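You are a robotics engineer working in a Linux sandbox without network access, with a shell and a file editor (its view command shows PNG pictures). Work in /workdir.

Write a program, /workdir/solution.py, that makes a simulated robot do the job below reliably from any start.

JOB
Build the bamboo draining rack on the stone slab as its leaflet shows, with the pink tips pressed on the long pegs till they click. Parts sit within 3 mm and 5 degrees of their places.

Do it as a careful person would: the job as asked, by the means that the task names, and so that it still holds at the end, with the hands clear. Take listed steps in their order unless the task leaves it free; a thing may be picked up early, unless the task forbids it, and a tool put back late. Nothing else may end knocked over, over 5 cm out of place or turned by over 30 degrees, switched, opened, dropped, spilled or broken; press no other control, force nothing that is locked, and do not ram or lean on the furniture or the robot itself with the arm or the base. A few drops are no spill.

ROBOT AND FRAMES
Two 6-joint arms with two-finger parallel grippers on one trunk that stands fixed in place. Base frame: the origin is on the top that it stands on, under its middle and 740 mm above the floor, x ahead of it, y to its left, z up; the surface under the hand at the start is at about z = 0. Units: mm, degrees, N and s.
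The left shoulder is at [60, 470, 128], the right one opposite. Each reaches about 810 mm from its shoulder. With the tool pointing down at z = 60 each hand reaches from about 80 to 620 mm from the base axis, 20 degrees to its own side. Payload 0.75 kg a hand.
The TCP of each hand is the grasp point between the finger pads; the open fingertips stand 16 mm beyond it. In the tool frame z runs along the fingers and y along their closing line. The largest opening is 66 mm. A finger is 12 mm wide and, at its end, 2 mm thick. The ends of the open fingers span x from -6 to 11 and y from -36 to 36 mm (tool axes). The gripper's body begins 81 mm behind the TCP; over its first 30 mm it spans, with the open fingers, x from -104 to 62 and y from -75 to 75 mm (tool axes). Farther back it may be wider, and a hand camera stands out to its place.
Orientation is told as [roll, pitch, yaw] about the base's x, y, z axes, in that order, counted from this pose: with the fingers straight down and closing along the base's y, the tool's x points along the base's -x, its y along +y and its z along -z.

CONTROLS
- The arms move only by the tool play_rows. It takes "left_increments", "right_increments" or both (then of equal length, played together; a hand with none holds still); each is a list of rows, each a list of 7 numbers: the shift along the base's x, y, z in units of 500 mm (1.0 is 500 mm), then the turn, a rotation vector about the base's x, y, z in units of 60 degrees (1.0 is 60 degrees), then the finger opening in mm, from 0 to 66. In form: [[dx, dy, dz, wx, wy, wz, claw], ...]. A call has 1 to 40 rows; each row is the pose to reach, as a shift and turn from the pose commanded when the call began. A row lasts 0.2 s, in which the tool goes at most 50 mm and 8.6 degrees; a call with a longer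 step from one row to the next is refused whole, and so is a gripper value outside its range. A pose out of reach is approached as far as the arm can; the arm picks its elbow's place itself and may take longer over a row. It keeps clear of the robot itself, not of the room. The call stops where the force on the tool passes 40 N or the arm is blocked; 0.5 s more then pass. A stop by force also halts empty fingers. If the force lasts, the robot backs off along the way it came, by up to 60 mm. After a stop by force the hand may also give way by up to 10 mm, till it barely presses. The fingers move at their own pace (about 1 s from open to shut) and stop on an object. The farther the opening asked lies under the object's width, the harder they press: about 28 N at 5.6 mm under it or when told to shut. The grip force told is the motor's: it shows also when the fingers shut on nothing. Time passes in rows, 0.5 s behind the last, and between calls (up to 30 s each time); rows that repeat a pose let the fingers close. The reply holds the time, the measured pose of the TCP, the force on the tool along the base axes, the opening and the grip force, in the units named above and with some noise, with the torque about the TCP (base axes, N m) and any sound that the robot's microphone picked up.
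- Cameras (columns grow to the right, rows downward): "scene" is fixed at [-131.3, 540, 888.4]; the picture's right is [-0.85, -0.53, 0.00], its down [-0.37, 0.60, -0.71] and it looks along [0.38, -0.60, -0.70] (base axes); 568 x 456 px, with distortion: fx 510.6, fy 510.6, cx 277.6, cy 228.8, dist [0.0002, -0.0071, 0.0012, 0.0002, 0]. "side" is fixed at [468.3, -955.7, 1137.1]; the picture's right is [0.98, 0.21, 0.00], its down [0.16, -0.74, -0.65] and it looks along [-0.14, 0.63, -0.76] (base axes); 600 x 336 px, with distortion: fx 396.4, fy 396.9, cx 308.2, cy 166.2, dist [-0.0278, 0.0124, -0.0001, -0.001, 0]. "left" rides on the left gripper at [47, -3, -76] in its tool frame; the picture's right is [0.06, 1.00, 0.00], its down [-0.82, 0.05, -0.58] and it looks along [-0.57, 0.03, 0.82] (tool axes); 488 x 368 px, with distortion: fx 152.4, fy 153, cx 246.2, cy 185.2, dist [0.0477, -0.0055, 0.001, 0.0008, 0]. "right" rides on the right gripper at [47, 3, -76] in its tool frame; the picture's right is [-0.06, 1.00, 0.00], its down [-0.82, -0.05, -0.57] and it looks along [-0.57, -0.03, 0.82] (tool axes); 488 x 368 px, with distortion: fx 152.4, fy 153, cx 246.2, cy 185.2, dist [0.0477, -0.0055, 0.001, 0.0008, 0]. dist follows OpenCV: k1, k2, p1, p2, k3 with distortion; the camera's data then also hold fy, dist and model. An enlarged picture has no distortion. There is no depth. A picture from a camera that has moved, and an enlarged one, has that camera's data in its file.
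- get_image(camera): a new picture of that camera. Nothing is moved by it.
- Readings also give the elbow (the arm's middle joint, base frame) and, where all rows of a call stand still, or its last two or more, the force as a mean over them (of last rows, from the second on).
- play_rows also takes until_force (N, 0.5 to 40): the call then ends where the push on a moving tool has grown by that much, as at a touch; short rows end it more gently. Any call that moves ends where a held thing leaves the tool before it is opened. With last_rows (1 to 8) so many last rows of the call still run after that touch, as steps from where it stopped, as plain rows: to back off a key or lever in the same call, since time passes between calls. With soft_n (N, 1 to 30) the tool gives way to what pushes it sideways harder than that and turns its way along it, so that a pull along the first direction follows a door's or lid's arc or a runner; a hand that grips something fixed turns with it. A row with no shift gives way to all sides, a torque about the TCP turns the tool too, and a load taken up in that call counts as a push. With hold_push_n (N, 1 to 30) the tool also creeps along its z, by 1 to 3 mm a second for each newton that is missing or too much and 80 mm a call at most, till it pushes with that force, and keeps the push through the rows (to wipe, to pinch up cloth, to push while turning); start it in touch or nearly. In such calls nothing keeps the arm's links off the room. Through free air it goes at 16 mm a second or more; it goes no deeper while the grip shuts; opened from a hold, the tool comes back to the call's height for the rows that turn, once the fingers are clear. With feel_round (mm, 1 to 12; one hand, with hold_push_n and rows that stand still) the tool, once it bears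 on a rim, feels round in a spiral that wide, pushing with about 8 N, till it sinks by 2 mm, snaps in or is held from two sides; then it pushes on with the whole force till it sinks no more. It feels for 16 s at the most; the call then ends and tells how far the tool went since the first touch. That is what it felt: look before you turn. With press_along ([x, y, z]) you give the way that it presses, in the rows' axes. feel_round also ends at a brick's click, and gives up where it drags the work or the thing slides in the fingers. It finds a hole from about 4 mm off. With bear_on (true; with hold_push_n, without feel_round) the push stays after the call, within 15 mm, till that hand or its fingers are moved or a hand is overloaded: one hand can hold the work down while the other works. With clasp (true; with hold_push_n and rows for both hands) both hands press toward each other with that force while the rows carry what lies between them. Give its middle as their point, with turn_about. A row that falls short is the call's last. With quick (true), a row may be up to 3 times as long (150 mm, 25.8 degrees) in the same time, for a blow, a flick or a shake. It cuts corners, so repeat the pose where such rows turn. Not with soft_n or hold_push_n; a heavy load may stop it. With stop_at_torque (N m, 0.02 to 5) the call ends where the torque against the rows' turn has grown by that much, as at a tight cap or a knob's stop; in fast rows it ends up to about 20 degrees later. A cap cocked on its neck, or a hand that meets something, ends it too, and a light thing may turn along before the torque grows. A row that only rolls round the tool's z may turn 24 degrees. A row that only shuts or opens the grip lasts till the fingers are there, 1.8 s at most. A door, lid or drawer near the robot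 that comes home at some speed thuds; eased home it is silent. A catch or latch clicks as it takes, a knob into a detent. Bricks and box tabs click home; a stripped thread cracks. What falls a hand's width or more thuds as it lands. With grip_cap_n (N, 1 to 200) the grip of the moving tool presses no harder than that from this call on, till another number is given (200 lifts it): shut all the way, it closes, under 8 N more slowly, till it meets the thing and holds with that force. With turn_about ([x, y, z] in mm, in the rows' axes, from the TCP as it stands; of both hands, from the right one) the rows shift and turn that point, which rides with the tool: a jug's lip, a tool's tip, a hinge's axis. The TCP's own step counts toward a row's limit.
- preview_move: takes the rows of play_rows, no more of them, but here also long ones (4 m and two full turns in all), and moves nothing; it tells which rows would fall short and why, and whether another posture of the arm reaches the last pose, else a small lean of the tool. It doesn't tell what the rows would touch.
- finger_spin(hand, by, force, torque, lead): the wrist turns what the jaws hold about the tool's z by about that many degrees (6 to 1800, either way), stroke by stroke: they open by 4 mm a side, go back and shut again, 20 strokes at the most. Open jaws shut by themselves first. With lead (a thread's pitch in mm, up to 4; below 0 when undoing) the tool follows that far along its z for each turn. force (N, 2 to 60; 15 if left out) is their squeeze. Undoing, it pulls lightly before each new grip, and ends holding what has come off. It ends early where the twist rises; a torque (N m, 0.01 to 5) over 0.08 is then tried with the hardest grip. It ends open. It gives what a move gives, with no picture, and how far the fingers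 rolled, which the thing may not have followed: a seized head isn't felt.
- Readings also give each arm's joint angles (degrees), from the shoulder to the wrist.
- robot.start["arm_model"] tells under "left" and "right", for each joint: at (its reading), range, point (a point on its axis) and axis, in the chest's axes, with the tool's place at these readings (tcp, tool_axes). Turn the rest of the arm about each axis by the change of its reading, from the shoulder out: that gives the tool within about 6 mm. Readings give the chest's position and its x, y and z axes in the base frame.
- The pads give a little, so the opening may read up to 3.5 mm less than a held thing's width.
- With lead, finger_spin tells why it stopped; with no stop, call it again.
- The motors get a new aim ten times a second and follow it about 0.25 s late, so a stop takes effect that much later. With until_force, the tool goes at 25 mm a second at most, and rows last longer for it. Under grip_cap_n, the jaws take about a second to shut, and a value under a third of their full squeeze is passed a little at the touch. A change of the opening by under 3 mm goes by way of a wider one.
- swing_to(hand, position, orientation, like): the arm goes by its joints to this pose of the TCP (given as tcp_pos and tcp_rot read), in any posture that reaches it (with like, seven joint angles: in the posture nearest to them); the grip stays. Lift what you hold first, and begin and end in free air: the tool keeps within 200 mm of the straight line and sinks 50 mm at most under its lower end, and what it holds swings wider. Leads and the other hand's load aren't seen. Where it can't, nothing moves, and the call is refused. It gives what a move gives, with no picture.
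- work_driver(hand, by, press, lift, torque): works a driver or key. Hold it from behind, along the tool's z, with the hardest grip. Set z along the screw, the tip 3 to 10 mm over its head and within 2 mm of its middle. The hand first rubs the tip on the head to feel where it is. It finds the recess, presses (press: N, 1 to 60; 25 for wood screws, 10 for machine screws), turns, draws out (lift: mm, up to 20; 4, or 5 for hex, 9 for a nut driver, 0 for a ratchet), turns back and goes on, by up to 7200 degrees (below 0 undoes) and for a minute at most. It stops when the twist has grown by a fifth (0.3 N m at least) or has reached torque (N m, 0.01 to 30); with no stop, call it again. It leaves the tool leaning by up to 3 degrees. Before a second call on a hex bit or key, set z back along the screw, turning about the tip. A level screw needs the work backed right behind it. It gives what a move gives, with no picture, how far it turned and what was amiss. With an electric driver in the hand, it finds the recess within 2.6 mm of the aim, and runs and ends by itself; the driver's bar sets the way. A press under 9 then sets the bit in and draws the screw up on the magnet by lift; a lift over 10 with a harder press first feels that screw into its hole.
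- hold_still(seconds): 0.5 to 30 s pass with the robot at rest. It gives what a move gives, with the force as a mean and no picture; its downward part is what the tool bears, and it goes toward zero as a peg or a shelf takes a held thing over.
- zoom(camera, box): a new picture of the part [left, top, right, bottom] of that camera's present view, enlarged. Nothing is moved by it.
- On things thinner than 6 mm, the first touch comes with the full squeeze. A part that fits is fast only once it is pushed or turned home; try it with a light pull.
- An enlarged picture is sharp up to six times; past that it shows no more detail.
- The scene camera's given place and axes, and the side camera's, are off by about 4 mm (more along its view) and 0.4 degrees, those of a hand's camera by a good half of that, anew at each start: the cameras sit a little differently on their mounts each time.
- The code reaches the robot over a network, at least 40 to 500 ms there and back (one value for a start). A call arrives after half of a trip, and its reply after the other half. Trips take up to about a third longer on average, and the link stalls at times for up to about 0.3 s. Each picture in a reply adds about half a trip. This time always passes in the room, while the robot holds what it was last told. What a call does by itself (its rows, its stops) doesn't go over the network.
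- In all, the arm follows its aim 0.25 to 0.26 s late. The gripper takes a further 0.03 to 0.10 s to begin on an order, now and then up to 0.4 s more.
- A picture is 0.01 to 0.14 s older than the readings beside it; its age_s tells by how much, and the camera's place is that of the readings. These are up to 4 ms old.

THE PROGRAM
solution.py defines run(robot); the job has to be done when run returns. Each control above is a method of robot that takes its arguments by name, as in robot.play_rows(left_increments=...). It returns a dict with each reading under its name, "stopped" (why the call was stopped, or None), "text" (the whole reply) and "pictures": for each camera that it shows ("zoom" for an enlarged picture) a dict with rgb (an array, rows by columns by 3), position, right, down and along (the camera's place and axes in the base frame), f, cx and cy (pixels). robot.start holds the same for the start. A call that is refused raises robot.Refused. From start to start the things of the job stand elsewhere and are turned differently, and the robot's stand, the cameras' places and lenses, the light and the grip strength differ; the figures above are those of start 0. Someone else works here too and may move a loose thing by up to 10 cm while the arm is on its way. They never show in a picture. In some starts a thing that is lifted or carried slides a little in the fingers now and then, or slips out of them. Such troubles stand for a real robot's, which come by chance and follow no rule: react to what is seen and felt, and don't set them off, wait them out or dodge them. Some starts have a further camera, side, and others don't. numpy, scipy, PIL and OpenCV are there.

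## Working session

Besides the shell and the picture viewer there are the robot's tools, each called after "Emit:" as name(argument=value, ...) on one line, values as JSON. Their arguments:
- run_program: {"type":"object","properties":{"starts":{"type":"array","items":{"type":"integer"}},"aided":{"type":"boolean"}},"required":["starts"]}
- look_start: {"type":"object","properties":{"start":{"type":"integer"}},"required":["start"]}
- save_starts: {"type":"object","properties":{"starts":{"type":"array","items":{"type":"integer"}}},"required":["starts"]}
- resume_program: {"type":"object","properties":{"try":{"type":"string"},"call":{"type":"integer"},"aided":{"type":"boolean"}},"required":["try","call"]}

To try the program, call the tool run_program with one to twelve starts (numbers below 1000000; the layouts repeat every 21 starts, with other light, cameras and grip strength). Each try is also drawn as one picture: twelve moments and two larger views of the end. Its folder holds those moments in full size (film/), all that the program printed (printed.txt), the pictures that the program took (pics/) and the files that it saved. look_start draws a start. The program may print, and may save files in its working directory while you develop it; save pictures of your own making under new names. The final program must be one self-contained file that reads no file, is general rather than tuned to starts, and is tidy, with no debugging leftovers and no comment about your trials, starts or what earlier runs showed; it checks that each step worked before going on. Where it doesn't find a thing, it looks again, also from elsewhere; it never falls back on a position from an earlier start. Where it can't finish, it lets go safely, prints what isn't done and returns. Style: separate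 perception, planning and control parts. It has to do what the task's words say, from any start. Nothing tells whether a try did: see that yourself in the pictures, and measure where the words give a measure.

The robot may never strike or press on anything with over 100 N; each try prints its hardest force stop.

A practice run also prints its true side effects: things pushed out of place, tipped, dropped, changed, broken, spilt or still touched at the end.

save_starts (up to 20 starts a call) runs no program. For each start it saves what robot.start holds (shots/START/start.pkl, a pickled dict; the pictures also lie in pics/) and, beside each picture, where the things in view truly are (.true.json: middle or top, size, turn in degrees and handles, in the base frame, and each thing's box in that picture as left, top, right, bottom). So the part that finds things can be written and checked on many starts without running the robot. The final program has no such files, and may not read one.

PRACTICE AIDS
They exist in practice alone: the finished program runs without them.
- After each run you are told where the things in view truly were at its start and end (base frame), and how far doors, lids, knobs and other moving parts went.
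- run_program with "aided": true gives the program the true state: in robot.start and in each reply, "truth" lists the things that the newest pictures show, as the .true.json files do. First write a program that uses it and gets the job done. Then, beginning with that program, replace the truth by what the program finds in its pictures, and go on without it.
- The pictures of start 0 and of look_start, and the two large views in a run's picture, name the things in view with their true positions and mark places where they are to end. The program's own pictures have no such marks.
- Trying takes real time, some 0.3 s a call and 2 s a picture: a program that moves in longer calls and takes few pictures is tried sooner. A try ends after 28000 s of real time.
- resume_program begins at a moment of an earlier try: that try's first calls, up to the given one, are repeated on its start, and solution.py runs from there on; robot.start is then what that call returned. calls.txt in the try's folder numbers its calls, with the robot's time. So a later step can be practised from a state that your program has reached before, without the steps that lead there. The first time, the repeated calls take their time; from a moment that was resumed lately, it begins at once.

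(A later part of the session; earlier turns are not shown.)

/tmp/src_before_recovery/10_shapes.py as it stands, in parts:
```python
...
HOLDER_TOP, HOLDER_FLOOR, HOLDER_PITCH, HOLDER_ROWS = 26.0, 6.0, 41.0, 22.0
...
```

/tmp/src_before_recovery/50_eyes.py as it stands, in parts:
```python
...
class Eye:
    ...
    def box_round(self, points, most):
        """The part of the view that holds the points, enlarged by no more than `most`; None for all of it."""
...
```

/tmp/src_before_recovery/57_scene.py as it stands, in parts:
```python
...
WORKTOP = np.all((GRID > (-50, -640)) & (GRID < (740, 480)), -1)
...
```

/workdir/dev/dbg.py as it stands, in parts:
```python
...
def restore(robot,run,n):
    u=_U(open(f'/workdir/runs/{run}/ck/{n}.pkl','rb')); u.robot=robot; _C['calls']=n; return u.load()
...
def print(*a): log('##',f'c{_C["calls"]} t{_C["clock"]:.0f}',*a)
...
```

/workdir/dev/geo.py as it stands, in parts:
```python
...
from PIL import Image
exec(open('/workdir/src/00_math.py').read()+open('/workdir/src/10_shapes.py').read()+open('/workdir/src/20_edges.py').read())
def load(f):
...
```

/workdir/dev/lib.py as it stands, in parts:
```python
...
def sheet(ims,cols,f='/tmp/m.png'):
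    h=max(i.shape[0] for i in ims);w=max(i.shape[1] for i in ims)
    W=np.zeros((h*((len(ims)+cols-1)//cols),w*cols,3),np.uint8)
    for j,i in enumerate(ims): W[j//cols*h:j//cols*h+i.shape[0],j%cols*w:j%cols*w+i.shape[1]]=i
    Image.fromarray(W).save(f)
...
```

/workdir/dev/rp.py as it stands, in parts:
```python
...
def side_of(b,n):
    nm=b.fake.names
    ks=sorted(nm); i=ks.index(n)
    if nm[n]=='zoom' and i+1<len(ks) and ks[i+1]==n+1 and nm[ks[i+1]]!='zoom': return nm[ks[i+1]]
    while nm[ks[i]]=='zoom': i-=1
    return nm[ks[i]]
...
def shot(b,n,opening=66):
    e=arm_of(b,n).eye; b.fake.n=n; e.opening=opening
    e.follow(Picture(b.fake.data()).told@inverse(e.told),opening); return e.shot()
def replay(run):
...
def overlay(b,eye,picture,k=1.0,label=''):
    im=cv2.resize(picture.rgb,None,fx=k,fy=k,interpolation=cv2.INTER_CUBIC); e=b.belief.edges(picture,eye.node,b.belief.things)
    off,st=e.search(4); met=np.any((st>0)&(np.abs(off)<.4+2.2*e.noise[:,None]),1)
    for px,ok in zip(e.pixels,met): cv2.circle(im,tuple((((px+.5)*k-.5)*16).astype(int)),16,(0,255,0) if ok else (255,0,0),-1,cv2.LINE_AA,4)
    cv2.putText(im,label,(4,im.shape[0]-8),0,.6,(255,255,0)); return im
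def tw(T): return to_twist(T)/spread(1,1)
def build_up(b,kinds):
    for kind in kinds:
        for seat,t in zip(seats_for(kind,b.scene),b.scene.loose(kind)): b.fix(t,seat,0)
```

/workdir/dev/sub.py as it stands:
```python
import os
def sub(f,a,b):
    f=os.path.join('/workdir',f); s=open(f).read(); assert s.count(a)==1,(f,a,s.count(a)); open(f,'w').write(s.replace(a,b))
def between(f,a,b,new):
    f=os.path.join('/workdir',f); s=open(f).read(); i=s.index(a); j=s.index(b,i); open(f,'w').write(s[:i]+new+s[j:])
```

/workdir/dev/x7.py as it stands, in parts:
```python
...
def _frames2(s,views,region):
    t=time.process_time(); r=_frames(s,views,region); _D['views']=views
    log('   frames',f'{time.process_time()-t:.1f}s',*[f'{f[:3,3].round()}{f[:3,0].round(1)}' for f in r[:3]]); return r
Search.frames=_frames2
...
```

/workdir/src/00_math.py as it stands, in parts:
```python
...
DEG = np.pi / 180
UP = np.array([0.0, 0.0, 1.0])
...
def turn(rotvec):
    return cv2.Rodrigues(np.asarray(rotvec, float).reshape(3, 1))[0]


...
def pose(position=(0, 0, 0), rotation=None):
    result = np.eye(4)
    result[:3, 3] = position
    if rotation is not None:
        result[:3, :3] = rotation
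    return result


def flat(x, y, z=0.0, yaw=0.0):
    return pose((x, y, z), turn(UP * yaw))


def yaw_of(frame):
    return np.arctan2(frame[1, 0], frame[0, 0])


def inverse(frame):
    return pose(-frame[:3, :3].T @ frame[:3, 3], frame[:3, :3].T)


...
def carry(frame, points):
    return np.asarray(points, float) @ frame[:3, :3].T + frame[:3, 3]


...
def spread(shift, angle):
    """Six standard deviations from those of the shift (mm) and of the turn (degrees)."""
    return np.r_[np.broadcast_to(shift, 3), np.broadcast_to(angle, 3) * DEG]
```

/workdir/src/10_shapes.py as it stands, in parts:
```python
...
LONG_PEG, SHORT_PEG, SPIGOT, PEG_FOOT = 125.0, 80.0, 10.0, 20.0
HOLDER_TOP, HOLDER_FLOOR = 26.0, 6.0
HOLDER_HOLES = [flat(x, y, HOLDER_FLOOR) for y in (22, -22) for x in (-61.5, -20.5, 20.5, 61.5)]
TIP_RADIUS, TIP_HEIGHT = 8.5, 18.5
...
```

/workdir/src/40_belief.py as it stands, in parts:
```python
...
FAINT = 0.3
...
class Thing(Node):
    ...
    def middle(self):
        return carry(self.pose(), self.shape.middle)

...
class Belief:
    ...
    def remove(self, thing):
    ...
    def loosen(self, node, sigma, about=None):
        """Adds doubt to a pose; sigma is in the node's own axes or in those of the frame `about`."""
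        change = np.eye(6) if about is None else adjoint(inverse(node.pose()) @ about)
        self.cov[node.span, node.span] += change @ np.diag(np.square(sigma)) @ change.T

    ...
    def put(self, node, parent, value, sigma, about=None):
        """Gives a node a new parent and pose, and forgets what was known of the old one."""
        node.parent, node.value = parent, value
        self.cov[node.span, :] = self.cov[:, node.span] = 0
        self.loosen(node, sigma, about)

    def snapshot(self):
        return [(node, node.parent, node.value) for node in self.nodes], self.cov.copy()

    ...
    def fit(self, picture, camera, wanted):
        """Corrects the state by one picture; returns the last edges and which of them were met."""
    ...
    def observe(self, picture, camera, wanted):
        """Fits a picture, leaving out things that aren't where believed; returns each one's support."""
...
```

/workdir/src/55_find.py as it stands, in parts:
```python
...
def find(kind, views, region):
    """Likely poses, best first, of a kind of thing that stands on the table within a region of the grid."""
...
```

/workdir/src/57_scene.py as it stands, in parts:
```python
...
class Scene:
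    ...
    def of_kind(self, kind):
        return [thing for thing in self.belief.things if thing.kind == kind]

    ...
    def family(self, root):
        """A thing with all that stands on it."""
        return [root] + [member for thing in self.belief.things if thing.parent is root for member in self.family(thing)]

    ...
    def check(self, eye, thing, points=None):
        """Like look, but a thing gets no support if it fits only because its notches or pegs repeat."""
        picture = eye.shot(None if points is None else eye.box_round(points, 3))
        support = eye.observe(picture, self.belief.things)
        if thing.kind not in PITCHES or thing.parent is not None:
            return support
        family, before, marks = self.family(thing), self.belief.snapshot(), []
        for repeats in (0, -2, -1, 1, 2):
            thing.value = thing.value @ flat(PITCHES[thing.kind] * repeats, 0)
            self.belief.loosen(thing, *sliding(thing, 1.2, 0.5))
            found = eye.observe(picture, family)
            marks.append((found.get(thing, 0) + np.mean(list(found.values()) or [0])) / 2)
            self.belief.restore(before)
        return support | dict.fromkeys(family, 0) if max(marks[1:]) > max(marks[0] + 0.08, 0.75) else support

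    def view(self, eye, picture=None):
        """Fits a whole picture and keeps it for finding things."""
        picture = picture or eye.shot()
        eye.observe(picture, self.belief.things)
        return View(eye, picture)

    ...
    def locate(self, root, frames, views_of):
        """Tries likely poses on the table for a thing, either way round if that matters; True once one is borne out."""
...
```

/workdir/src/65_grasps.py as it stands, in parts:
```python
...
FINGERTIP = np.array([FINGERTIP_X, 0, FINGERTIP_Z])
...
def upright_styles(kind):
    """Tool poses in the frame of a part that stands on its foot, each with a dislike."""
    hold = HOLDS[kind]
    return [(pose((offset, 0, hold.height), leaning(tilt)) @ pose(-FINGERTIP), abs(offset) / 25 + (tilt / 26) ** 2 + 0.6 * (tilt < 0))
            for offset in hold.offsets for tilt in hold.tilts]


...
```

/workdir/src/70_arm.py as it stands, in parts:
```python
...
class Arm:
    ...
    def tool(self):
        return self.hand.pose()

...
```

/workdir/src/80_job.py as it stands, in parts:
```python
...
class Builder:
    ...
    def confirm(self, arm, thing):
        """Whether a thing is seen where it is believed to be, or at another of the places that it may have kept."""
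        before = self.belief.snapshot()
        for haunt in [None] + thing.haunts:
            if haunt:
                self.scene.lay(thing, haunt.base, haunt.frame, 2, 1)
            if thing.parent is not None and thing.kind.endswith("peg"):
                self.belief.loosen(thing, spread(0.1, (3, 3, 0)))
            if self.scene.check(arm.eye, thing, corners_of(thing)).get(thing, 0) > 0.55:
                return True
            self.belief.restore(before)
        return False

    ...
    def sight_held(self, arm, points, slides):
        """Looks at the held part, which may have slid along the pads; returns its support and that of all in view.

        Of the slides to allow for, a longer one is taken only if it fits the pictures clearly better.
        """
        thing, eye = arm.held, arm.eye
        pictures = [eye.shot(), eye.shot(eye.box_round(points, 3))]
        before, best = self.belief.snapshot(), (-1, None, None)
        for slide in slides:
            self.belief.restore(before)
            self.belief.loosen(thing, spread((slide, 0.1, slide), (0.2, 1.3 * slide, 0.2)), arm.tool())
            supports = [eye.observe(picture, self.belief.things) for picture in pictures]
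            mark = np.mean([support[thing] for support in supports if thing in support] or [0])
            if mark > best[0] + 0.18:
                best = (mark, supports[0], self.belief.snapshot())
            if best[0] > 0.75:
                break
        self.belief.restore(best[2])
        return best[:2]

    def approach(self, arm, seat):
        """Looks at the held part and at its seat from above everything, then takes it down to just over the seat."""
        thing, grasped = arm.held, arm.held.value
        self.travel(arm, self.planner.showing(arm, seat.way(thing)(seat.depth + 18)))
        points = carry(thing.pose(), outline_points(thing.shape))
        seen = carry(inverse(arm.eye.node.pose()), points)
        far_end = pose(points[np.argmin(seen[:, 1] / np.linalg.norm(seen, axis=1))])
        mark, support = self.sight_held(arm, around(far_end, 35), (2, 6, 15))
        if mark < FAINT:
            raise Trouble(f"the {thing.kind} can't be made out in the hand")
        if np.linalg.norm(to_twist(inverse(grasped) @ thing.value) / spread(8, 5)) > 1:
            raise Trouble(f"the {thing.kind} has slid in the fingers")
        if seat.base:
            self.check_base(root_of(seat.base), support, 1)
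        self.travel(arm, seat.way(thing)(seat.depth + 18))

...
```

```bash
cd /workdir; cat > /tmp/e2.py <<'EOF'
exec(open('/workdir/dev/sub.py').read())
sub('src/10_shapes.py','''HOLDER_TOP, HOLDER_FLOOR = 26.0, 6.0
HOLDER_HOLES = [flat(x, y, HOLDER_FLOOR) for y in (22, -22) for x in (-61.5, -20.5, 20.5, 61.5)]''','''HOLDER_TOP, HOLDER_FLOOR, HOLDER_PITCH = 26.0, 6.0, 41.0
HOLDER_HOLES = [flat(HOLDER_PITCH * (i - 1.5), y, HOLDER_FLOOR) for y in (22, -22) for i in range(4)]''')
EOF
python3 /tmp/e2.py; cat dev/lib.py; cat runs/035_start74/printed.txt | uniq -c; ls runs/035_start74/pics | grep png | tr '\n' ' ' | sed 's/.png//g' | cut -c1-3500
```

```text
import os; os.environ['OMP_NUM_THREADS']='1'; os.environ['OPENBLAS_NUM_THREADS']='1'
import sys,json,glob,pickle,time,numpy as np,cv2
from PIL import Image
for _f in sorted(glob.glob('/workdir/src/*.py')): exec(compile(open(_f).read(),_f,'exec'))
np.set_printoptions(precision=2,suppress=True,linewidth=170)
def rd(r,side): return pose(r[side+'_tcp_pos'],Rotation.from_euler('xyz',r[side+'_tcp_rot'],degrees=True).as_matrix()@TOOL_DOWN)
def sheet(ims,cols,f='/tmp/m.png'):
    h=max(i.shape[0] for i in ims);w=max(i.shape[1] for i in ims)
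    W=np.zeros((h*((len(ims)+cols-1)//cols),w*cols,3),np.uint8)
    for j,i in enumerate(ims): W[j//cols*h:j//cols*h+i.shape[0],j%cols*w:j%cols*w+i.shape[1]]=i
    Image.fromarray(W).save(f)
def plot(series,f='/tmp/m.png',w=1500,h=150):
    ims=[]
    for name,ys in series:
        ys=[np.asarray(y,float) for y in ys]; lo=min(np.nanmin(y) for y in ys); hi=max(np.nanmax(y) for y in ys)+1e-9
        im=np.full((h,w,3),255,np.uint8); cv2.rectangle(im,(0,0),(w-1,h-1),(0,0,0))
        Y=lambda v:int(h-8-(v-lo)/(hi-lo)*(h-16))
        if lo<0<hi: cv2.line(im,(0,Y(0)),(w,Y(0)),(200,200,200))
        for y,c in zip(ys,[(0,0,255),(255,0,0),(0,160,0),(200,0,200),(0,170,170),(120,120,0)]):
            pts=[(int(10+i*(w-20)/max(1,len(y)-1)),Y(v)) for i,v in enumerate(y) if np.isfinite(v)]
            for a,b in zip(pts,pts[1:]): cv2.line(im,a,b,c,1,cv2.LINE_AA)
            for a in pts: cv2.circle(im,a,2,c,-1)
        cv2.putText(im,f'{name} [{lo:.2f},{hi:.2f}]',(4,14),0,.5,(0,0,0)); ims.append(im)
    sheet(ims,1,f)
def truth(k):
    th={}
    for f in glob.glob(f'/workdir/shots/{k}/pics/*.true.json'):
        for t in json.load(open(f))['things']: th[(t['name'],tuple(t['centre']))]=t
    return truth_of(th.values())
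def truth_of(things):
    out=[];pegs=[]
    for t in things:
        n=t['name'];c=t['centre'];y=t['yaw']*DEG
        kind={'drip slab':'slab','notched rail':'rail','cross bar':'bar','cup plate':'plate','chopstick cup':'cup','peg tip':'tip'}.get(n,n)
        if kind not in SHAPES: continue
        if kind in('bar','plate'): y+=np.pi/2
        out.append([kind,flat(c[0],c[1],t['foot_top_z'][0],y)])
        if 'peg' in kind: pegs.append((c[0],c[1],y))
    if len(pegs)==8:
        m=np.mean(pegs,0); out.append(['holder',flat(m[0],m[1],0,m[2]+np.pi/2)])
    return out
def overlay(belief,picture,camera,wanted=None,k=1.5,text=''):
    im=cv2.resize(picture.rgb,None,fx=k,fy=k,interpolation=cv2.INTER_CUBIC)
    m=cv2.resize(picture.hidden,None,fx=k,fy=k,interpolation=cv2.INTER_NEAREST)>0
    im[m,2]=np.minimum(im[m,2].astype(int)+60,255)
    e=belief.edges(picture,camera,wanted or belief.things)
    if len(e):
        off,st=e.search(4); met=np.any((st>0)&(np.abs(off)<.4+2.2*e.noise[:,None]),1)
        for px,ok in zip(e.pixels,met): cv2.circle(im,tuple((((px+.5)*k-.5)*16).astype(int)),16,(0,255,0) if ok else (255,0,0),-1,cv2.LINE_AA,4)
    cv2.putText(im,text,(4,im.shape[0]-8),0,.5,(255,255,0))
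    return im
def survey_log(k): return pickle.load(open(f'/workdir/runs/{"011" if k<10 else "012"}_start{k}/log.pkl','rb'))
class Replay:
    def __init__(s,start,log): s.start=start; s.log=log; s.i=0
    def next(s): s.i+=1; return s.log[s.i-1][2]
    def get_image(s,**k): return s.next()
    def zoom(s,**k): return s.next()
def replay(k,each):
    S,log=survey_log(k); rob=Replay(S,log); B=Belief(); arms={s:Arm(rob,B,s) for s in('right','left')}; cal=[]
    while rob.i<len(log):
        n,kw,r=log[rob.i]
        if n=='play_rows':
            side=list(kw)[0].split('_')[0]; rob.i+=1; arms[side].eye.follow(reading(r,side),r[side+'_grip_width'])
        elif n=='zoom': cal.append(arms[kw['camera']].eye.calibrate())
        else: a=arms[kw['camera']]; each(B,a,a.eye.shot())
    return B,arms,cal
def views(k):
    cams=pickle.load(open('/workdir/dev/views.pkl','rb'))[k]; out=[]
    replay(k,lambda B,arm,pic:out.append(pic)); return list(zip(out,cams))
     10 setback: the rail doesn't go in
      1 setback: the rail has slipped out of the fingers
      1 setback: the holder isn't where it was
      1 setback: the long peg isn't where it was
      1 setback: the long peg has slid in the fingers
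      1 setback: the slab isn't where it was
      5 setback: the long peg isn't where it was
      1 setback: too many setbacks with a long peg; giving up
      1 not in place: 2 x long peg, 4 x tip, 4 x short peg, 1 x cup
000_left 000_right 000_scene 000_side 006_zoom 007_right 011_zoom 012_right 016_zoom 017_right 021_right 026_right 031_right 034_right 038_zoom 039_right 045_left 050_left 053_left 057_zoom 058_left 061_zoom 062_left 069_right 070_zoom 074_right 075_zoom 080_right 081_zoom 085_right 086_zoom 090_right 091_zoom 097_right 098_zoom 108_right 109_zoom 113_right 114_zoom 116_zoom 127_right 128_zoom 131_right 132_zoom 135_zoom 145_right 146_zoom 149_right 150_zoom 153_zoom 163_right 164_zoom 167_right 168_zoom 171_zoom 181_right 182_zoom 185_right 186_zoom 188_zoom 199_right 200_zoom 203_right 204_zoom 206_zoom 217_right 218_zoom 222_right 223_zoom 225_zoom 237_right 238_zoom 241_right 242_zoom 245_zoom 255_right 256_right 259_right 260_zoom 262_zoom 273_right 274_right 277_right 278_zoom 280_zoom 293_right 294_zoom 295_zoom 296_zoom 297_zoom 300_right 301_zoom 302_zoom 303_zoom 304_zoom 308_right 309_zoom 310_zoom 311_zoom 312_zoom 317_right 318_zoom 324_right 325_zoom 328_right 329_zoom 331_zoom 339_zoom 344_right 345_zoom 351_right 352_zoom 355_right 356_zoom 358_zoom 367_zoom 372_right 373_zoom 378_right 379_zoom 382_right 383_zoom 386_zoom 395_zoom 400_right 401_zoom 409_right 410_zoom 413_right 414_zoom 416_zoom 425_zoom 433_left 434_zoom 440_left 441_zoom 445_left 446_zoom 448_zoom 458_zoom 463_left 464_zoom 470_left 471_zoom 474_left 475_zoom 477_zoom 487_zoom 493_left 494_zoom 503_left 504_zoom 513_left 520_right 521_zoom 529_right 530_zoom 533_right 534_zoom 537_zoom 545_zoom 550_right 551_zoom 555_right 556_zoom 561_right 562_zoom 566_right 567_zoom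 568_zoom 571_right 572_zoom 573_zoom 577_right 578_zoom 579_zoom 582_right 583_zoom 586_right 587_zoom 593_right 594_zoom 600_right 601_zoom 606_right 607_zoom 615_right 621_left 622_zoom 630_right 631_zoom 639_right 640_zoom 643_right 644_zoom 648_right 649_zoom 653_right 654_zoom 657_right 658_zoom 660_zoom 668_zoom 673_right 674_zoom 679_right 680_zoom 681_zoom 684_right 685_zoom 686_zoom 689_right 690_zoom 691_zoom 694_right 695_zoom 700_right 701_zoom 706_right 707_zoom 708_zoom 711_right 712_zoom 713_zoom 716_right 717_zoom 720_right 721_zoom 727_right 728_zoom 732_right 733_zoom 734_zoom 737_right 738_zoom 739_zoom 742_right 743_zoom 744_zoom 747_right 748_zoom 751_right 752_zoom 758_right 759_zoom 763_right 764_zoom 765_zoom 768_right 769_zoom 770_zoom 773_right 774_zoom 775_zoom 778_right 779_zoom 782_right 783_zoom 787_right 788_zoom 794_right 795_zoom 800_right 801_zoom 804_right 805_zoom 807_zoom 816_zoom 821_right 822_zoom 826_right 827_zoom 828_zoom 831_right 832_zoom 833_zoom 836_right 837_zoom 838_zoom 
```

```bash
cd /workdir; cat > /tmp/rl.py <<'EOF'
exec(open('/workdir/dev/rp.py').read())
b=replay('035_start74'); build_up(b,['rail','bar','plate']); h=b.scene.of_kind('holder')[0]; e=b.arms[0].eye
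views=[b.scene.view(e,shot(b,n)) for n in (513,520,550,555) if side_of(b,n)=='right']
print(b.scene.locate(h,find('holder',views,WORKTOP),lambda f:views),h.pose()[:3,3],yaw_of(h.pose())/DEG)
pegs=[t for t in b.scene.family(h)[1:] if t.kind=='long peg']
for p in pegs: print(p.pose()[:3,3],tw(p.value))
pickle.dump(0,open('/tmp/x','wb'))
ims=[]
for n in (561,562,567,568,572,573,578,579,673,674,680,681,685,686,690,691):
    p=shot(b,n); sup=e.observe(p,[t for t in b.belief.things if t not in pegs]); ims.append(overlay(b,e,p,.7,f'{n} {sup.get(h,-1):.2f}'))
sheet(ims,4)
EOF
time python3 /tmp/rl.py 2>&1 | tail -30
```

```text
False [ 249.33 -371.77    0.  ] 4.88152790344924
[ 186.5  -354.76    5.99] [-61.15  22.3    5.99  -0.11  -0.08   0.  ]
[ 227.41 -351.18    6.01] [-20.08  22.38   6.01  -0.08  -0.24   0.  ]
[ 268.17 -347.62    6.01] [20.83 22.45  6.01 -0.01 -0.26  0.  ]
[ 308.91 -344.32    6.  ] [61.7  22.28  6.    0.04 -0.08 -0.  ]
real	0m21.321s
user	0m20.131s
sys	0m1.164s
```

View /tmp/m.png

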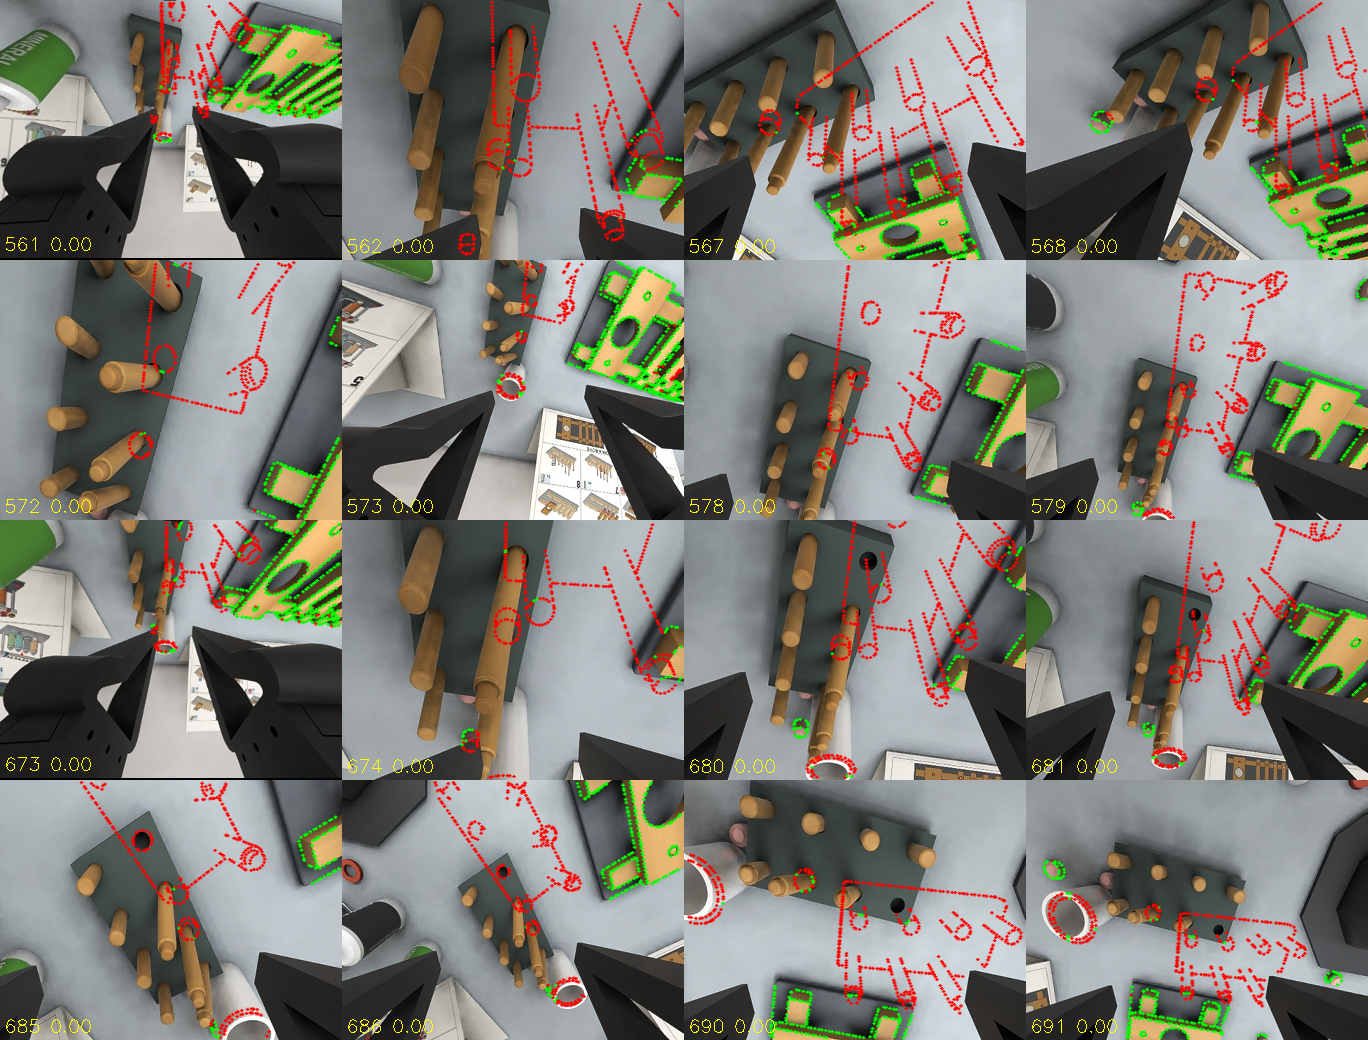

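```bash
cd /workdir; cat > /tmp/rl.py <<'EOF'
exec(open('/workdir/dev/rp.py').read())
b=replay('035_start74'); build_up(b,['rail','bar','plate']); h=b.scene.of_kind('holder')[0]; e=b.arms[0].eye
for t in b.scene.of_kind('tip'): b.belief.remove(t)
views=[b.scene.view(e,shot(b,n)) for n in (566,571,577,582)]
print(b.scene.locate(h,find('holder',views,WORKTOP),lambda f:views),h.pose()[:3,3],yaw_of(h.pose())/DEG)
pegs=[t for t in b.scene.family(h)[1:] if t.kind=='long peg']
for p,hole in zip(pegs,HOLDER_HOLES): b.belief.put(p,h,hole,spread((0.7, 0.7, 0.1), (0.8, 0.8, 0.01)))
ims=[]
for n in (561,566,567,571,572,573,577,578,579,680,685,690):
    p=shot(b,n); sup=e.observe(p,[t for t in b.belief.things if t not in pegs]); before=b.belief.snapshot(); print(n,f'{sup.get(h,-1):.2f}')
    for peg in pegs[:3]:
        out=[]
        for s in (0,3,5):
            b.belief.loosen(peg,spread(.1,(s,s,0))); sup=e.observe(p,[peg,h]); out.append(f'{sup.get(peg,-1):.2f} {tw(peg.value)[3:5].round()}'); b.belief.restore(before)
        res=[]
        for a in np.arange(8)*np.pi/4:
            peg.value=peg.value@pose(UP*10,turn(5.5*DEG*np.array([np.cos(a),np.sin(a),0])))@pose(-UP*10)
            b.belief.loosen(peg,spread(.1,(1.5,1.5,0)),peg.pose()@pose(UP*10)); sup=e.observe(p,[peg,h]); res.append((sup.get(peg,-1),tw(peg.value)[3:5].round())); b.belief.restore(before)
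        res.sort(key=lambda r:-r[0])
        b.belief.loosen(peg,spread(.1,(4,4,0)),peg.pose()@pose(UP*10)); sup=e.observe(p,[peg,h]); out.append(f'piv {sup.get(peg,-1):.2f} {tw(peg.value)[3:5].round()}'); b.belief.restore(before)
        print('   ',out,f'hyp {res[0][0]:.2f} {res[0][1]}')
EOF
time python3 /tmp/rl.py 2>&1 | tail -50
```

```text
True [ 335.95 -419.7     0.  ] -3.671347616018027
561 0.95
    ['0.07 [0. 0.]', '0.63 [6. 5.]', '0.63 [6. 5.]', 'piv 0.63 [6. 6.]'] hyp 0.63 [6. 5.]
    ['0.01 [0. 0.]', '0.33 [ 5. -2.]', '0.46 [  5. -14.]', 'piv 0.21 [0. 0.]'] hyp 0.21 [-0. -6.]
    ['0.17 [0. 0.]', '0.16 [0. 0.]', '0.31 [1. 7.]', 'piv 0.41 [3. 8.]'] hyp 0.24 [4. 4.]
566 0.90
    ['0.04 [0. 0.]', '0.82 [5. 6.]', '0.88 [5. 6.]', 'piv 0.94 [6. 7.]'] hyp 0.94 [6. 6.]
    ['0.06 [0. 0.]', '0.90 [5. 6.]', '0.90 [5. 7.]', 'piv 0.67 [6. 7.]'] hyp 0.65 [6. 7.]
    ['0.18 [0. 0.]', '0.50 [4. 2.]', '0.62 [4. 3.]', 'piv 0.74 [5. 4.]'] hyp 0.74 [5. 5.]
567 0.49
    ['0.00 [0. 0.]', '0.94 [6. 6.]', '0.93 [6. 6.]', 'piv 0.94 [6. 6.]'] hyp 0.94 [6. 6.]
    ['0.01 [0. 0.]', '0.96 [6. 6.]', '0.96 [6. 6.]', 'piv 0.97 [6. 6.]'] hyp 0.98 [6. 6.]
    ['0.01 [0. 0.]', '0.89 [4. 6.]', '1.00 [3. 8.]', 'piv 1.00 [4. 7.]'] hyp 0.95 [5. 5.]
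571 0.86
    ['-1.00 [0. 0.]', '-1.00 [2. 1.]', '0.35 [3. 7.]', 'piv 0.79 [6. 6.]'] hyp 0.79 [5. 6.]
    ['0.04 [0. 0.]', '0.89 [5. 6.]', '0.89 [5. 6.]', 'piv 0.89 [6. 6.]'] hyp 0.89 [6. 6.]
    ['0.21 [0. 0.]', '0.78 [4. 5.]', '0.78 [4. 6.]', 'piv 0.78 [4. 6.]'] hyp 0.82 [4. 6.]
572 0.74
    ['0.08 [0. 0.]', '0.08 [0. 0.]', '0.08 [0. 0.]', 'piv 0.08 [0. 0.]'] hyp 0.22 [0. 6.]
    ['0.03 [0. 0.]', '0.73 [5. 6.]', '0.73 [6. 6.]', 'piv 0.73 [6. 6.]'] hyp 0.73 [6. 6.]
    ['0.04 [0. 0.]', '0.82 [4. 6.]', '0.77 [4. 6.]', 'piv 0.78 [4. 6.]'] hyp 0.82 [4. 6.]
573 0.89
    ['-1.00 [0. 0.]', '-1.00 [2. 1.]', '-1.00 [3. 1.]', 'piv -1.00 [3. 2.]'] hyp 0.74 [6. 6.]
    ['0.06 [0. 0.]', '0.88 [5. 6.]', '0.88 [5. 6.]', 'piv 0.88 [6. 6.]'] hyp 0.88 [6. 6.]
    ['0.19 [0. 0.]', '0.86 [4. 5.]', '0.86 [4. 6.]', 'piv 0.89 [4. 6.]'] hyp 0.86 [4. 6.]
577 0.93
    ['0.06 [0. 0.]', '0.68 [5. 5.]', '0.29 [0. 0.]', 'piv 0.89 [5. 6.]'] hyp 0.68 [5. 6.]
    ['0.19 [0. 0.]', '0.65 [5. 6.]', '0.67 [5. 6.]', 'piv 0.67 [6. 7.]'] hyp 0.65 [5. 2.]
    ['0.21 [0. 0.]', '0.60 [4. 1.]', '0.67 [4. 1.]', 'piv 0.67 [4. 1.]'] hyp 0.76 [4. 6.]
578 0.77
    ['0.03 [0. 0.]', '0.10 [0. 0.]', '0.17 [0. 0.]', 'piv 0.19 [0. 0.]'] hyp 0.93 [6. 6.]
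    ['0.06 [0. 0.]', '0.81 [6. 5.]', '0.81 [6. 6.]', 'piv 0.82 [6. 6.]'] hyp 0.83 [6. 6.]
    ['0.06 [0. 0.]', '0.72 [4. 5.]', '0.72 [4. 5.]', 'piv 0.74 [5. 6.]'] hyp 0.74 [4. 6.]
579 0.79
    ['0.02 [0. 0.]', '0.24 [0. 0.]', '0.20 [0. 0.]', 'piv 0.26 [0. 0.]'] hyp 0.74 [6. 6.]
    ['0.07 [0. 0.]', '0.72 [6. 5.]', '0.72 [6. 5.]', 'piv 0.72 [6. 6.]'] hyp 0.73 [6. 5.]
    ['0.09 [0. 0.]', '0.67 [4. 5.]', '0.67 [4. 5.]', 'piv 0.67 [4. 6.]'] hyp 0.67 [4. 6.]
680 0.68
    ['0.00 [0. 0.]', '0.12 [0. 0.]', '0.10 [0. 0.]', 'piv 0.12 [0. 0.]'] hyp 0.19 [4. 4.]
    ['0.13 [0. 0.]', '0.76 [6. 5.]', '0.76 [6. 5.]', 'piv 0.76 [6. 6.]'] hyp 0.76 [6. 6.]
    ['0.21 [0. 0.]', '0.38 [5. 5.]', '0.38 [5. 5.]', 'piv 0.34 [5. 6.]'] hyp 0.38 [4. 6.]
685 0.91
    ['0.00 [0. 0.]', '0.01 [0. 0.]', '0.01 [0. 0.]', 'piv 0.01 [0. 0.]'] hyp 0.10 [-4.  4.]
    ['0.17 [0. 0.]', '0.93 [5. 5.]', '0.93 [6. 5.]', 'piv 0.91 [6. 6.]'] hyp 0.93 [6. 6.]
    ['0.16 [0. 0.]', '0.69 [4. 5.]', '0.69 [4. 5.]', 'piv 0.69 [4. 6.]'] hyp 0.69 [4. 5.]
690 0.37
    ['0.00 [0. 0.]', '0.00 [0. 0.]', '0.01 [0. 0.]', 'piv 0.00 [0. 0.]'] hyp 0.02 [4. 4.]
    ['0.04 [0. 0.]', '0.63 [5. 5.]', '0.62 [5. 6.]', 'piv 0.63 [6. 6.]'] hyp 0.71 [5. 6.]
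    ['0.06 [0. 0.]', '0.87 [5. 6.]', '0.87 [5. 6.]', 'piv 0.87 [5. 6.]'] hyp 0.87 [5. 6.]
real	0m50.918s
user	0m49.994s
sys	0m0.863s
```

```bash
cd /workdir; cat > /tmp/rl.py <<'EOF'
exec(open('/workdir/dev/rp.py').read())
b=replay('035_start74'); build_up(b,['rail','bar','plate']); h=b.scene.of_kind('holder')[0]; e=b.arms[0].eye; arm=b.arms[0]
ims=[]
for n in (550,551,555,556):
    p=shot(b,n); ims.append(overlay(b,e,p,.7,f'{n}'))
views=[b.scene.view(e,shot(b,n)) for n in (555,)]
print(b.scene.locate(h,find('holder',views,WORKTOP),lambda f:views),h.pose()[:3,3],yaw_of(h.pose())/DEG)
pegs=[t for t in b.scene.family(h)[1:] if t.kind=='long peg']
def show(): print([(p.pose()[:2,3].round(),tw(p.value)[3:5].round()) for p in pegs])
show()
for n in (561,562,566):
    p=shot(b,n,32 if n<563 else 66); sup=e.observe(p,b.belief.things); print(n,carry(arm.tool(),FINGERTIP),[round(sup.get(t,-1),2) for t in [h]+pegs]); ims.append(overlay(b,e,p,.7,f'{n}'))
show()
for n in (567,572,578):
  for peg in pegs[:2]:
    before=b.belief.snapshot(); p=shot(b,n); b.belief.loosen(peg,spread(.1,(3,3,0))); sup=e.observe(p,b.belief.things); print(n,[round(sup.get(t,-1),2) for t in [h]+pegs]); 
    if peg is pegs[0]: ims.append(overlay(b,e,p,.7,f'{n}'))
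    b.belief.restore(before)
for n in (586,587): ims.append(shot(b,n).rgb[::10,::10]); ims[-1]=cv2.resize(shot(b,n).rgb,None,fx=.7,fy=.7)
sheet(ims,4)
EOF
time python3 /tmp/rl.py 2>&1 | tail -50
```

```text
True [ 336.36 -420.     -0.  ] -3.882575695163742
[(array([ 277., -394.]), array([-0., -0.])), (array([ 318., -396.]), array([-0., -0.])), (array([ 359., -399.]), array([-0., -0.])), (array([ 399., -402.]), array([ 0., -0.]))]
561 [ 276.56 -391.24  156.92] [1.0, 0.03, 0.03, 0.0, 0.01]
562 [ 276.69 -391.43  156.86] [1.0, 0.01, 0.0, 0.0, -1]
566 [ 244.45 -454.7   202.7 ] [0.91, 0.06, 0.03, 0.12, -1]
[(array([ 277., -394.]), array([-0., -0.])), (array([ 318., -396.]), array([-0., -0.])), (array([ 359., -399.]), array([ 0., -0.])), (array([ 400., -402.]), array([ 0., -0.]))]
567 [0.77, 0.06, 0.0, 0.02, -1]
567 [0.77, 0.0, 0.03, 0.02, -1]
572 [0.63, 0.08, 0.02, 0.06, 0.0]
572 [0.63, 0.08, 0.03, 0.06, 0.0]
578 [0.77, 0.04, 0.0, 0.01, 0.0]
578 [0.77, 0.0, 0.02, 0.01, 0.0]
real	0m20.229s
user	0m19.090s
sys	0m1.104s
```

View /tmp/m.png

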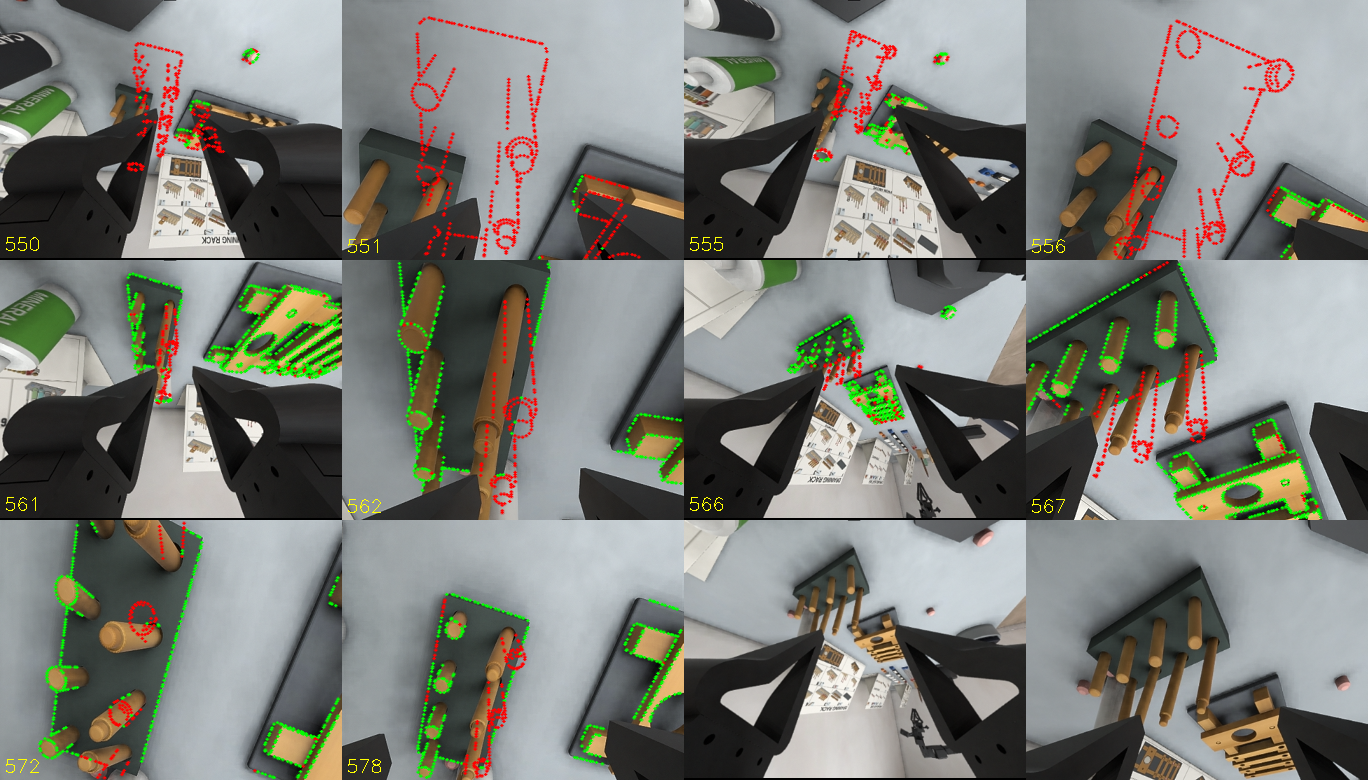

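```bash
cd /workdir; cat > /tmp/r76.py <<'EOF'
exec(open('/workdir/dev/rp.py').read())
b=replay('035_start76'); build_up(b,['rail','bar','plate','long peg','tip']); arm=b.arms[0]; e=arm.eye
for n in (613,614): e.observe(shot(b,n,32),b.belief.things)
peg=max(b.scene.of_kind('short peg'),key=lambda t:t.middle()[0])
g=upright_styles('short peg')[1][0]
b.belief.put(peg,arm.hand,inverse(g),spread((1.0,.35,1.0),(.5,1.2,.5)),arm.tool()); arm.held=peg
base=b.belief.snapshot(); ims=[]
for pair in ((622,623),(628,629),(634,635),(640,641),(749,750)):
    b.belief.restore(base); ps=[shot(b,n,11) for n in pair]; before=b.belief.snapshot(); print(pair)
    for alone in (0,1):
      out=[]; t=time.process_time()
      for slide,drop,swing in [(2,0,0),(6,0,0),(15,0,0)]+[(8,d,s) for d in (0,18) for s in (0,15,-15,30,-30,50,-50)]:
        b.belief.restore(before)
        down=-UP@arm.tool()[:3,:3]*(1,0,1)
        peg.value=pose(FINGERTIP,turn((0,swing*DEG,0)))@pose(drop*down-FINGERTIP)@peg.value
        b.belief.loosen(peg,spread((slide,.1+.025*slide,slide),(.2*slide,1.3*slide,.2*slide)),arm.tool())
        sup=[e.observe(p,[peg] if alone else b.belief.things) for p in ps]
        m=np.mean([s[peg] for s in sup if peg in s] or [0]); out.append(f'{m:.2f}'+('' if m<.55 else str(tw(g@peg.value).round().astype(int))))
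      print('  ',alone,f'{time.process_time()-t:.1f}s',*out)
EOF
time python3 /tmp/r76.py 2>&1 | tail -50
```

```text
(622, 623)
   0 4.1s 0.17 0.19 0.20 0.18 0.22 0.21 0.33 0.11 0.25 0.20 0.28 0.39 0.16 0.98[-26  -4 -21  -3  19   1] 0.40 0.26 0.11
   1 1.4s 0.16 0.32 0.98[-26  -4 -20  -3  19   0] 0.35 0.85[-27  -4 -15  -3  23   0] 0.63[-22  -4 -20  -3  15   0] 0.95[-26  -4 -20  -3  19   0] 0.03 0.75[-26  -4 -16  -3  21   1] 0.31 0.36 0.98[-26  -4 -20  -3  19   1] 0.42 0.98[-26  -4 -20  -3  19   1] 0.11 0.97[-26  -4 -21  -3  19   2] 0.25
(628, 629)
   0 5.2s 0.17 0.17 0.18 0.18 0.25 0.23 0.27 0.11 0.45 0.20 0.32 0.39 0.40 0.92[-26  -4 -21  -3  20   1] 0.28 0.37 0.12
   1 1.6s 0.16 0.84[-27  -4 -16  -3  23   0] 0.92[-26  -4 -21  -3  20   0] 0.92[-26  -4 -21  -3  19   0] 0.81[-27  -4 -16  -3  23   0] 0.73[-26  -4 -22  -3  19   0] 0.95[-26  -4 -21  -3  20   0] 0.12 0.84[-27  -4 -16  -3  23   0] 0.32 0.85[-26  -4 -17  -3  22   0] 0.91[-26  -4 -21  -3  20   0] 0.44 0.91[-26  -4 -21  -3  20   1] 0.05 0.90[-26  -4 -21  -3  20   1] 0.30
(634, 635)
   0 4.0s 0.17 0.17 0.28 0.18 0.25 0.22 0.31 0.13 0.25 0.15 0.33 0.38 0.40 0.95[-26  -4 -21  -3  20   1] 0.34 0.42 0.04
   1 1.5s 0.17 0.88[-25  -4 -21  -3  19   0] 0.95[-26  -4 -21  -3  20   0] 0.96[-25  -4 -21  -3  19   0] 0.83[-27  -4 -17  -3  23   0] 0.61[-22  -4 -21  -3  16   0] 0.96[-26  -4 -21  -3  20   0] 0.05 0.78[-26  -4 -20  -3  21   0] 0.26 0.41 0.95[-26  -4 -21  -3  20   0] 0.37 0.95[-26  -4 -21  -3  20   1] 0.17 0.96[-25  -4 -22  -3  20   1] 0.27
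(640, 641)
   0 4.3s 0.17 0.17 0.23 0.18 0.25 0.22 0.31 0.15 0.50 0.20 0.30 0.42 0.22 1.00[-26  -4 -21  -3  20   1] 0.18 0.42 0.17
   1 1.5s 0.15 0.36 0.99[-26  -4 -21  -3  20   0] 0.42 0.85[-27  -4 -17  -3  23   0] 0.31 0.98[-26  -4 -21  -3  20   0] 0.06 0.55[-24  -4 -18  -3  20  -1] 0.29 0.68[-24  -4 -21  -3  18   0] 0.99[-26  -4 -21  -3  20   0] 0.43 1.00[-26  -4 -21  -3  20   1] 0.24 0.99[-26  -4 -21  -3  20   1] 0.19
(749, 750)
   0 3.5s 0.14 0.23 0.26 0.23 0.25 0.23 0.75[-20  -2 -20  -2  17   0] 0.24 0.25 0.24 0.40 0.86[-21  -2 -19  -1  18   0] 0.23 0.85[-20  -2 -19  -1  18   0] 0.39 0.34 0.23
   1 1.3s 0.20 0.31 0.92[-19  -2 -24  -2  14   0] 0.93[-19  -2 -24  -2  14   0] 0.84[-21  -2 -18  -1  19   0] 0.30 0.80[-21  -2 -18  -2  19   0] 0.42 0.34 0.22 0.32 0.92[-19  -2 -24  -1  14   0] 0.35 0.83[-21  -2 -19  -1  18   0] 0.43 0.55[-17  -3 -25  -2  15   0] 0.30
real	0m46.096s
user	0m45.395s
sys	0m0.664s
```

```bash
cd /workdir; cat > /tmp/e3.py <<'EOF'
exec(open('/workdir/dev/sub.py').read())
import re
s=open('src/80_job.py').read()
a=s.index('        thing, eye = arm.held, arm.eye\n'); z=s.index('    def approach(')
s=s[:a]+'''        def fit(slide, things):
            wobble = 0.1 + 0.1 * slide
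            self.belief.loosen(thing, spread((slide, 0.1, slide), (wobble, 1.3 * slide, wobble)), arm.tool())
            supports = [eye.observe(picture, things) for picture in pictures]
            return np.mean([support[thing] for support in supports if thing in support] or [0]), supports[0]

        thing, eye = arm.held, arm.eye
        pictures = [eye.shot(), eye.shot(eye.box_round(points, 3))]
        mark, support = fit(slides[0], self.belief.things)
        for longer in slides[1:]:
            before = self.belief.snapshot()
            if mark <= 0.75 and (better := fit(longer, [thing])[0]) > mark + 0.18:
                mark = better
            else:
                self.belief.restore(before)
        return mark, support

'''+s[z:]
open('src/80_job.py','w').write(s)
sub('src/80_job.py','(2, 6, 15))','(2, 6, 15, 22))')
sub('src/57_scene.py','''        """Like look, but a thing gets no support if it fits only because its notches or pegs repeat."""
        picture = eye.shot(None if points is None else eye.box_round(points, 3))
        support = eye.observe(picture, self.belief.things)
''','''        """Like look, with more care for one thing: it is also tried alone, and mustn't fit only as its pattern repeats."""
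        picture = eye.shot(None if points is None else eye.box_round(points, 3))
        support = eye.observe(picture, self.belief.things)
        if support.get(thing, 1) < FAINT:
            support |= eye.observe(picture, [thing])
''')
sub('src/80_job.py','''self.belief.loosen(thing, spread(0.1, (3, 3, 0)))''','''self.belief.loosen(thing, spread(0.1, (4, 4, 0)), thing.pose() @ pose(10 * UP))''')
EOF
python3 /tmp/e3.py; python3 --version; cat > /tmp/r76.py <<'EOF'
exec(open('/workdir/dev/rp.py').read())
b=replay('035_start76'); build_up(b,['rail','bar','plate','long peg','tip']); arm=b.arms[0]; e=arm.eye
for n in (613,614): e.observe(shot(b,n,32),b.belief.things)
peg=max(b.scene.of_kind('short peg'),key=lambda t:t.middle()[0])
g=upright_styles('short peg')[1][0]
b.belief.put(peg,arm.hand,inverse(g),spread((1.0,.35,1.0),(.5,1.2,.5)),arm.tool()); arm.held=peg
base=b.belief.snapshot(); ims=[]
for pair in ((622,623),(628,629),(634,635),(640,641),(749,750))*2:
    b.belief.restore(base); ps=[shot(b,n,11) for n in pair]; e.shot=lambda box=None: ps.pop(0)
    m,sup=b.sight_held(arm,np.zeros((1,3)),(2,6,15,22)); del e.shot
    print(pair,round(m,2),tw(g@peg.value).round(1))
EOF
time python3 /tmp/r76.py 2>&1 | tail -50; sed -n '/def vantage/,$p' src/65_grasps.py
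```

```text
Python 3.13.15
(622, 623) 0.96 [-25.7  -4.4 -20.2  -3.5  19.2  -1.2]
(628, 629) 0.94 [-25.8  -4.2 -20.6  -3.   19.6   0.1]
(634, 635) 0.96 [-25.6  -4.2 -21.   -3.   19.6   0.1]
(640, 641) 0.99 [-25.6  -4.2 -20.9  -3.   19.7   0.1]
(749, 750) 0.93 [-19.2  -2.3 -23.9  -1.5  14.3   0.1]
(622, 623) 0.96 [-25.5  -4.3 -20.4  -3.2  19.2   0. ]
(628, 629) 0.81 [-26.4  -4.  -17.5  -3.1  21.8  -0.7]
(634, 635) 0.95 [-25.7  -4.2 -21.   -3.   19.7   0.1]
(640, 641) 1.0 [-25.6  -4.3 -20.7  -3.3  19.6  -1.3]
(749, 750) 0.93 [-19.2  -2.3 -23.9  -1.5  14.3   0.1]
    def vantage(self, spot, height, used=()):
        """An arm and a tool pose from which its camera sees a spot well, if possible not from a place used before."""
        best = (np.inf, None, None)
        for arm in [arm for arm in self.arms if arm.held] or self.arms:
            bearing, points, terrain = np.arctan2(*(spot - arm.chain.shoulder)[1::-1]), moving_points(arm), self.terrain(arm.held)
            for swing, tilt, ahead in itertools.product((0, 45, -45, 90, -90, 140, -140), (0, 14, 28), (0, 70, 150)):
                tool = flat(*spot[:2], height, bearing + swing * DEG) @ pose((-ahead, 0, 0), leaning(tilt))
                camera = tool @ arm.eye.node.value
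                seen = carry(inverse(camera), spot)
                sight = spot + (0, 0, 25) + np.linspace(0.1, 0.9, 17)[:, None] * (camera[:3, 3] - spot)
                cost = (0.3 * awkwardness(arm.chain, tool) + max(terrain.lift(carry(tool, points)), 0) / 10 + ahead / 150
                        + 6 * abs(seen[1] / seen[2] + 0.4) + 3 * (terrain.depths(sight)[0] > 0) + abs(swing) / 200
                        + sum(3 * (np.linalg.norm(camera[:3, 3] - other) < 90) for other in used) + self.penalty(arm, tool))
                best = min(best, (cost, arm, tool), key=lambda option: option[0])
        return best[1:]

    def showing(self, arm, tool):
        """A pose above everything near the given one, where the held part is seen against something unlike it."""
        thing, terrain, points = arm.held, self.terrain(arm.held), moving_points(arm)
        others = [(other.shape, other.pose()) for other in self.scene.belief.things if other is not thing]
        corners = carry(thing.value, box_points(thing.shape.low - 3, thing.shape.high + 3, 1e3))
        options = []
        for shift in itertools.product((0, 35, -35, 70, -70), repeat=2):
            spot = flat(*shift) @ tool
            spot = attainable(arm.chain, spot, max(terrain.lift(carry(spot, points)), 0))
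            camera = (spot @ arm.eye.node.value)[:3, 3]
            behind = trace(others, camera, unit(carry(spot, corners) - camera))[2]
            options.append((np.sum(behind == thing.shape.material) + np.linalg.norm((spot - tool)[:3, 3]) / 70
                            + min(awkwardness(arm.chain, spot), 6) / 3, spot))
        return min(options, key=lambda option: option[0])[1]
real	0m22.641s
user	0m21.708s
sys	0m0.899s
```

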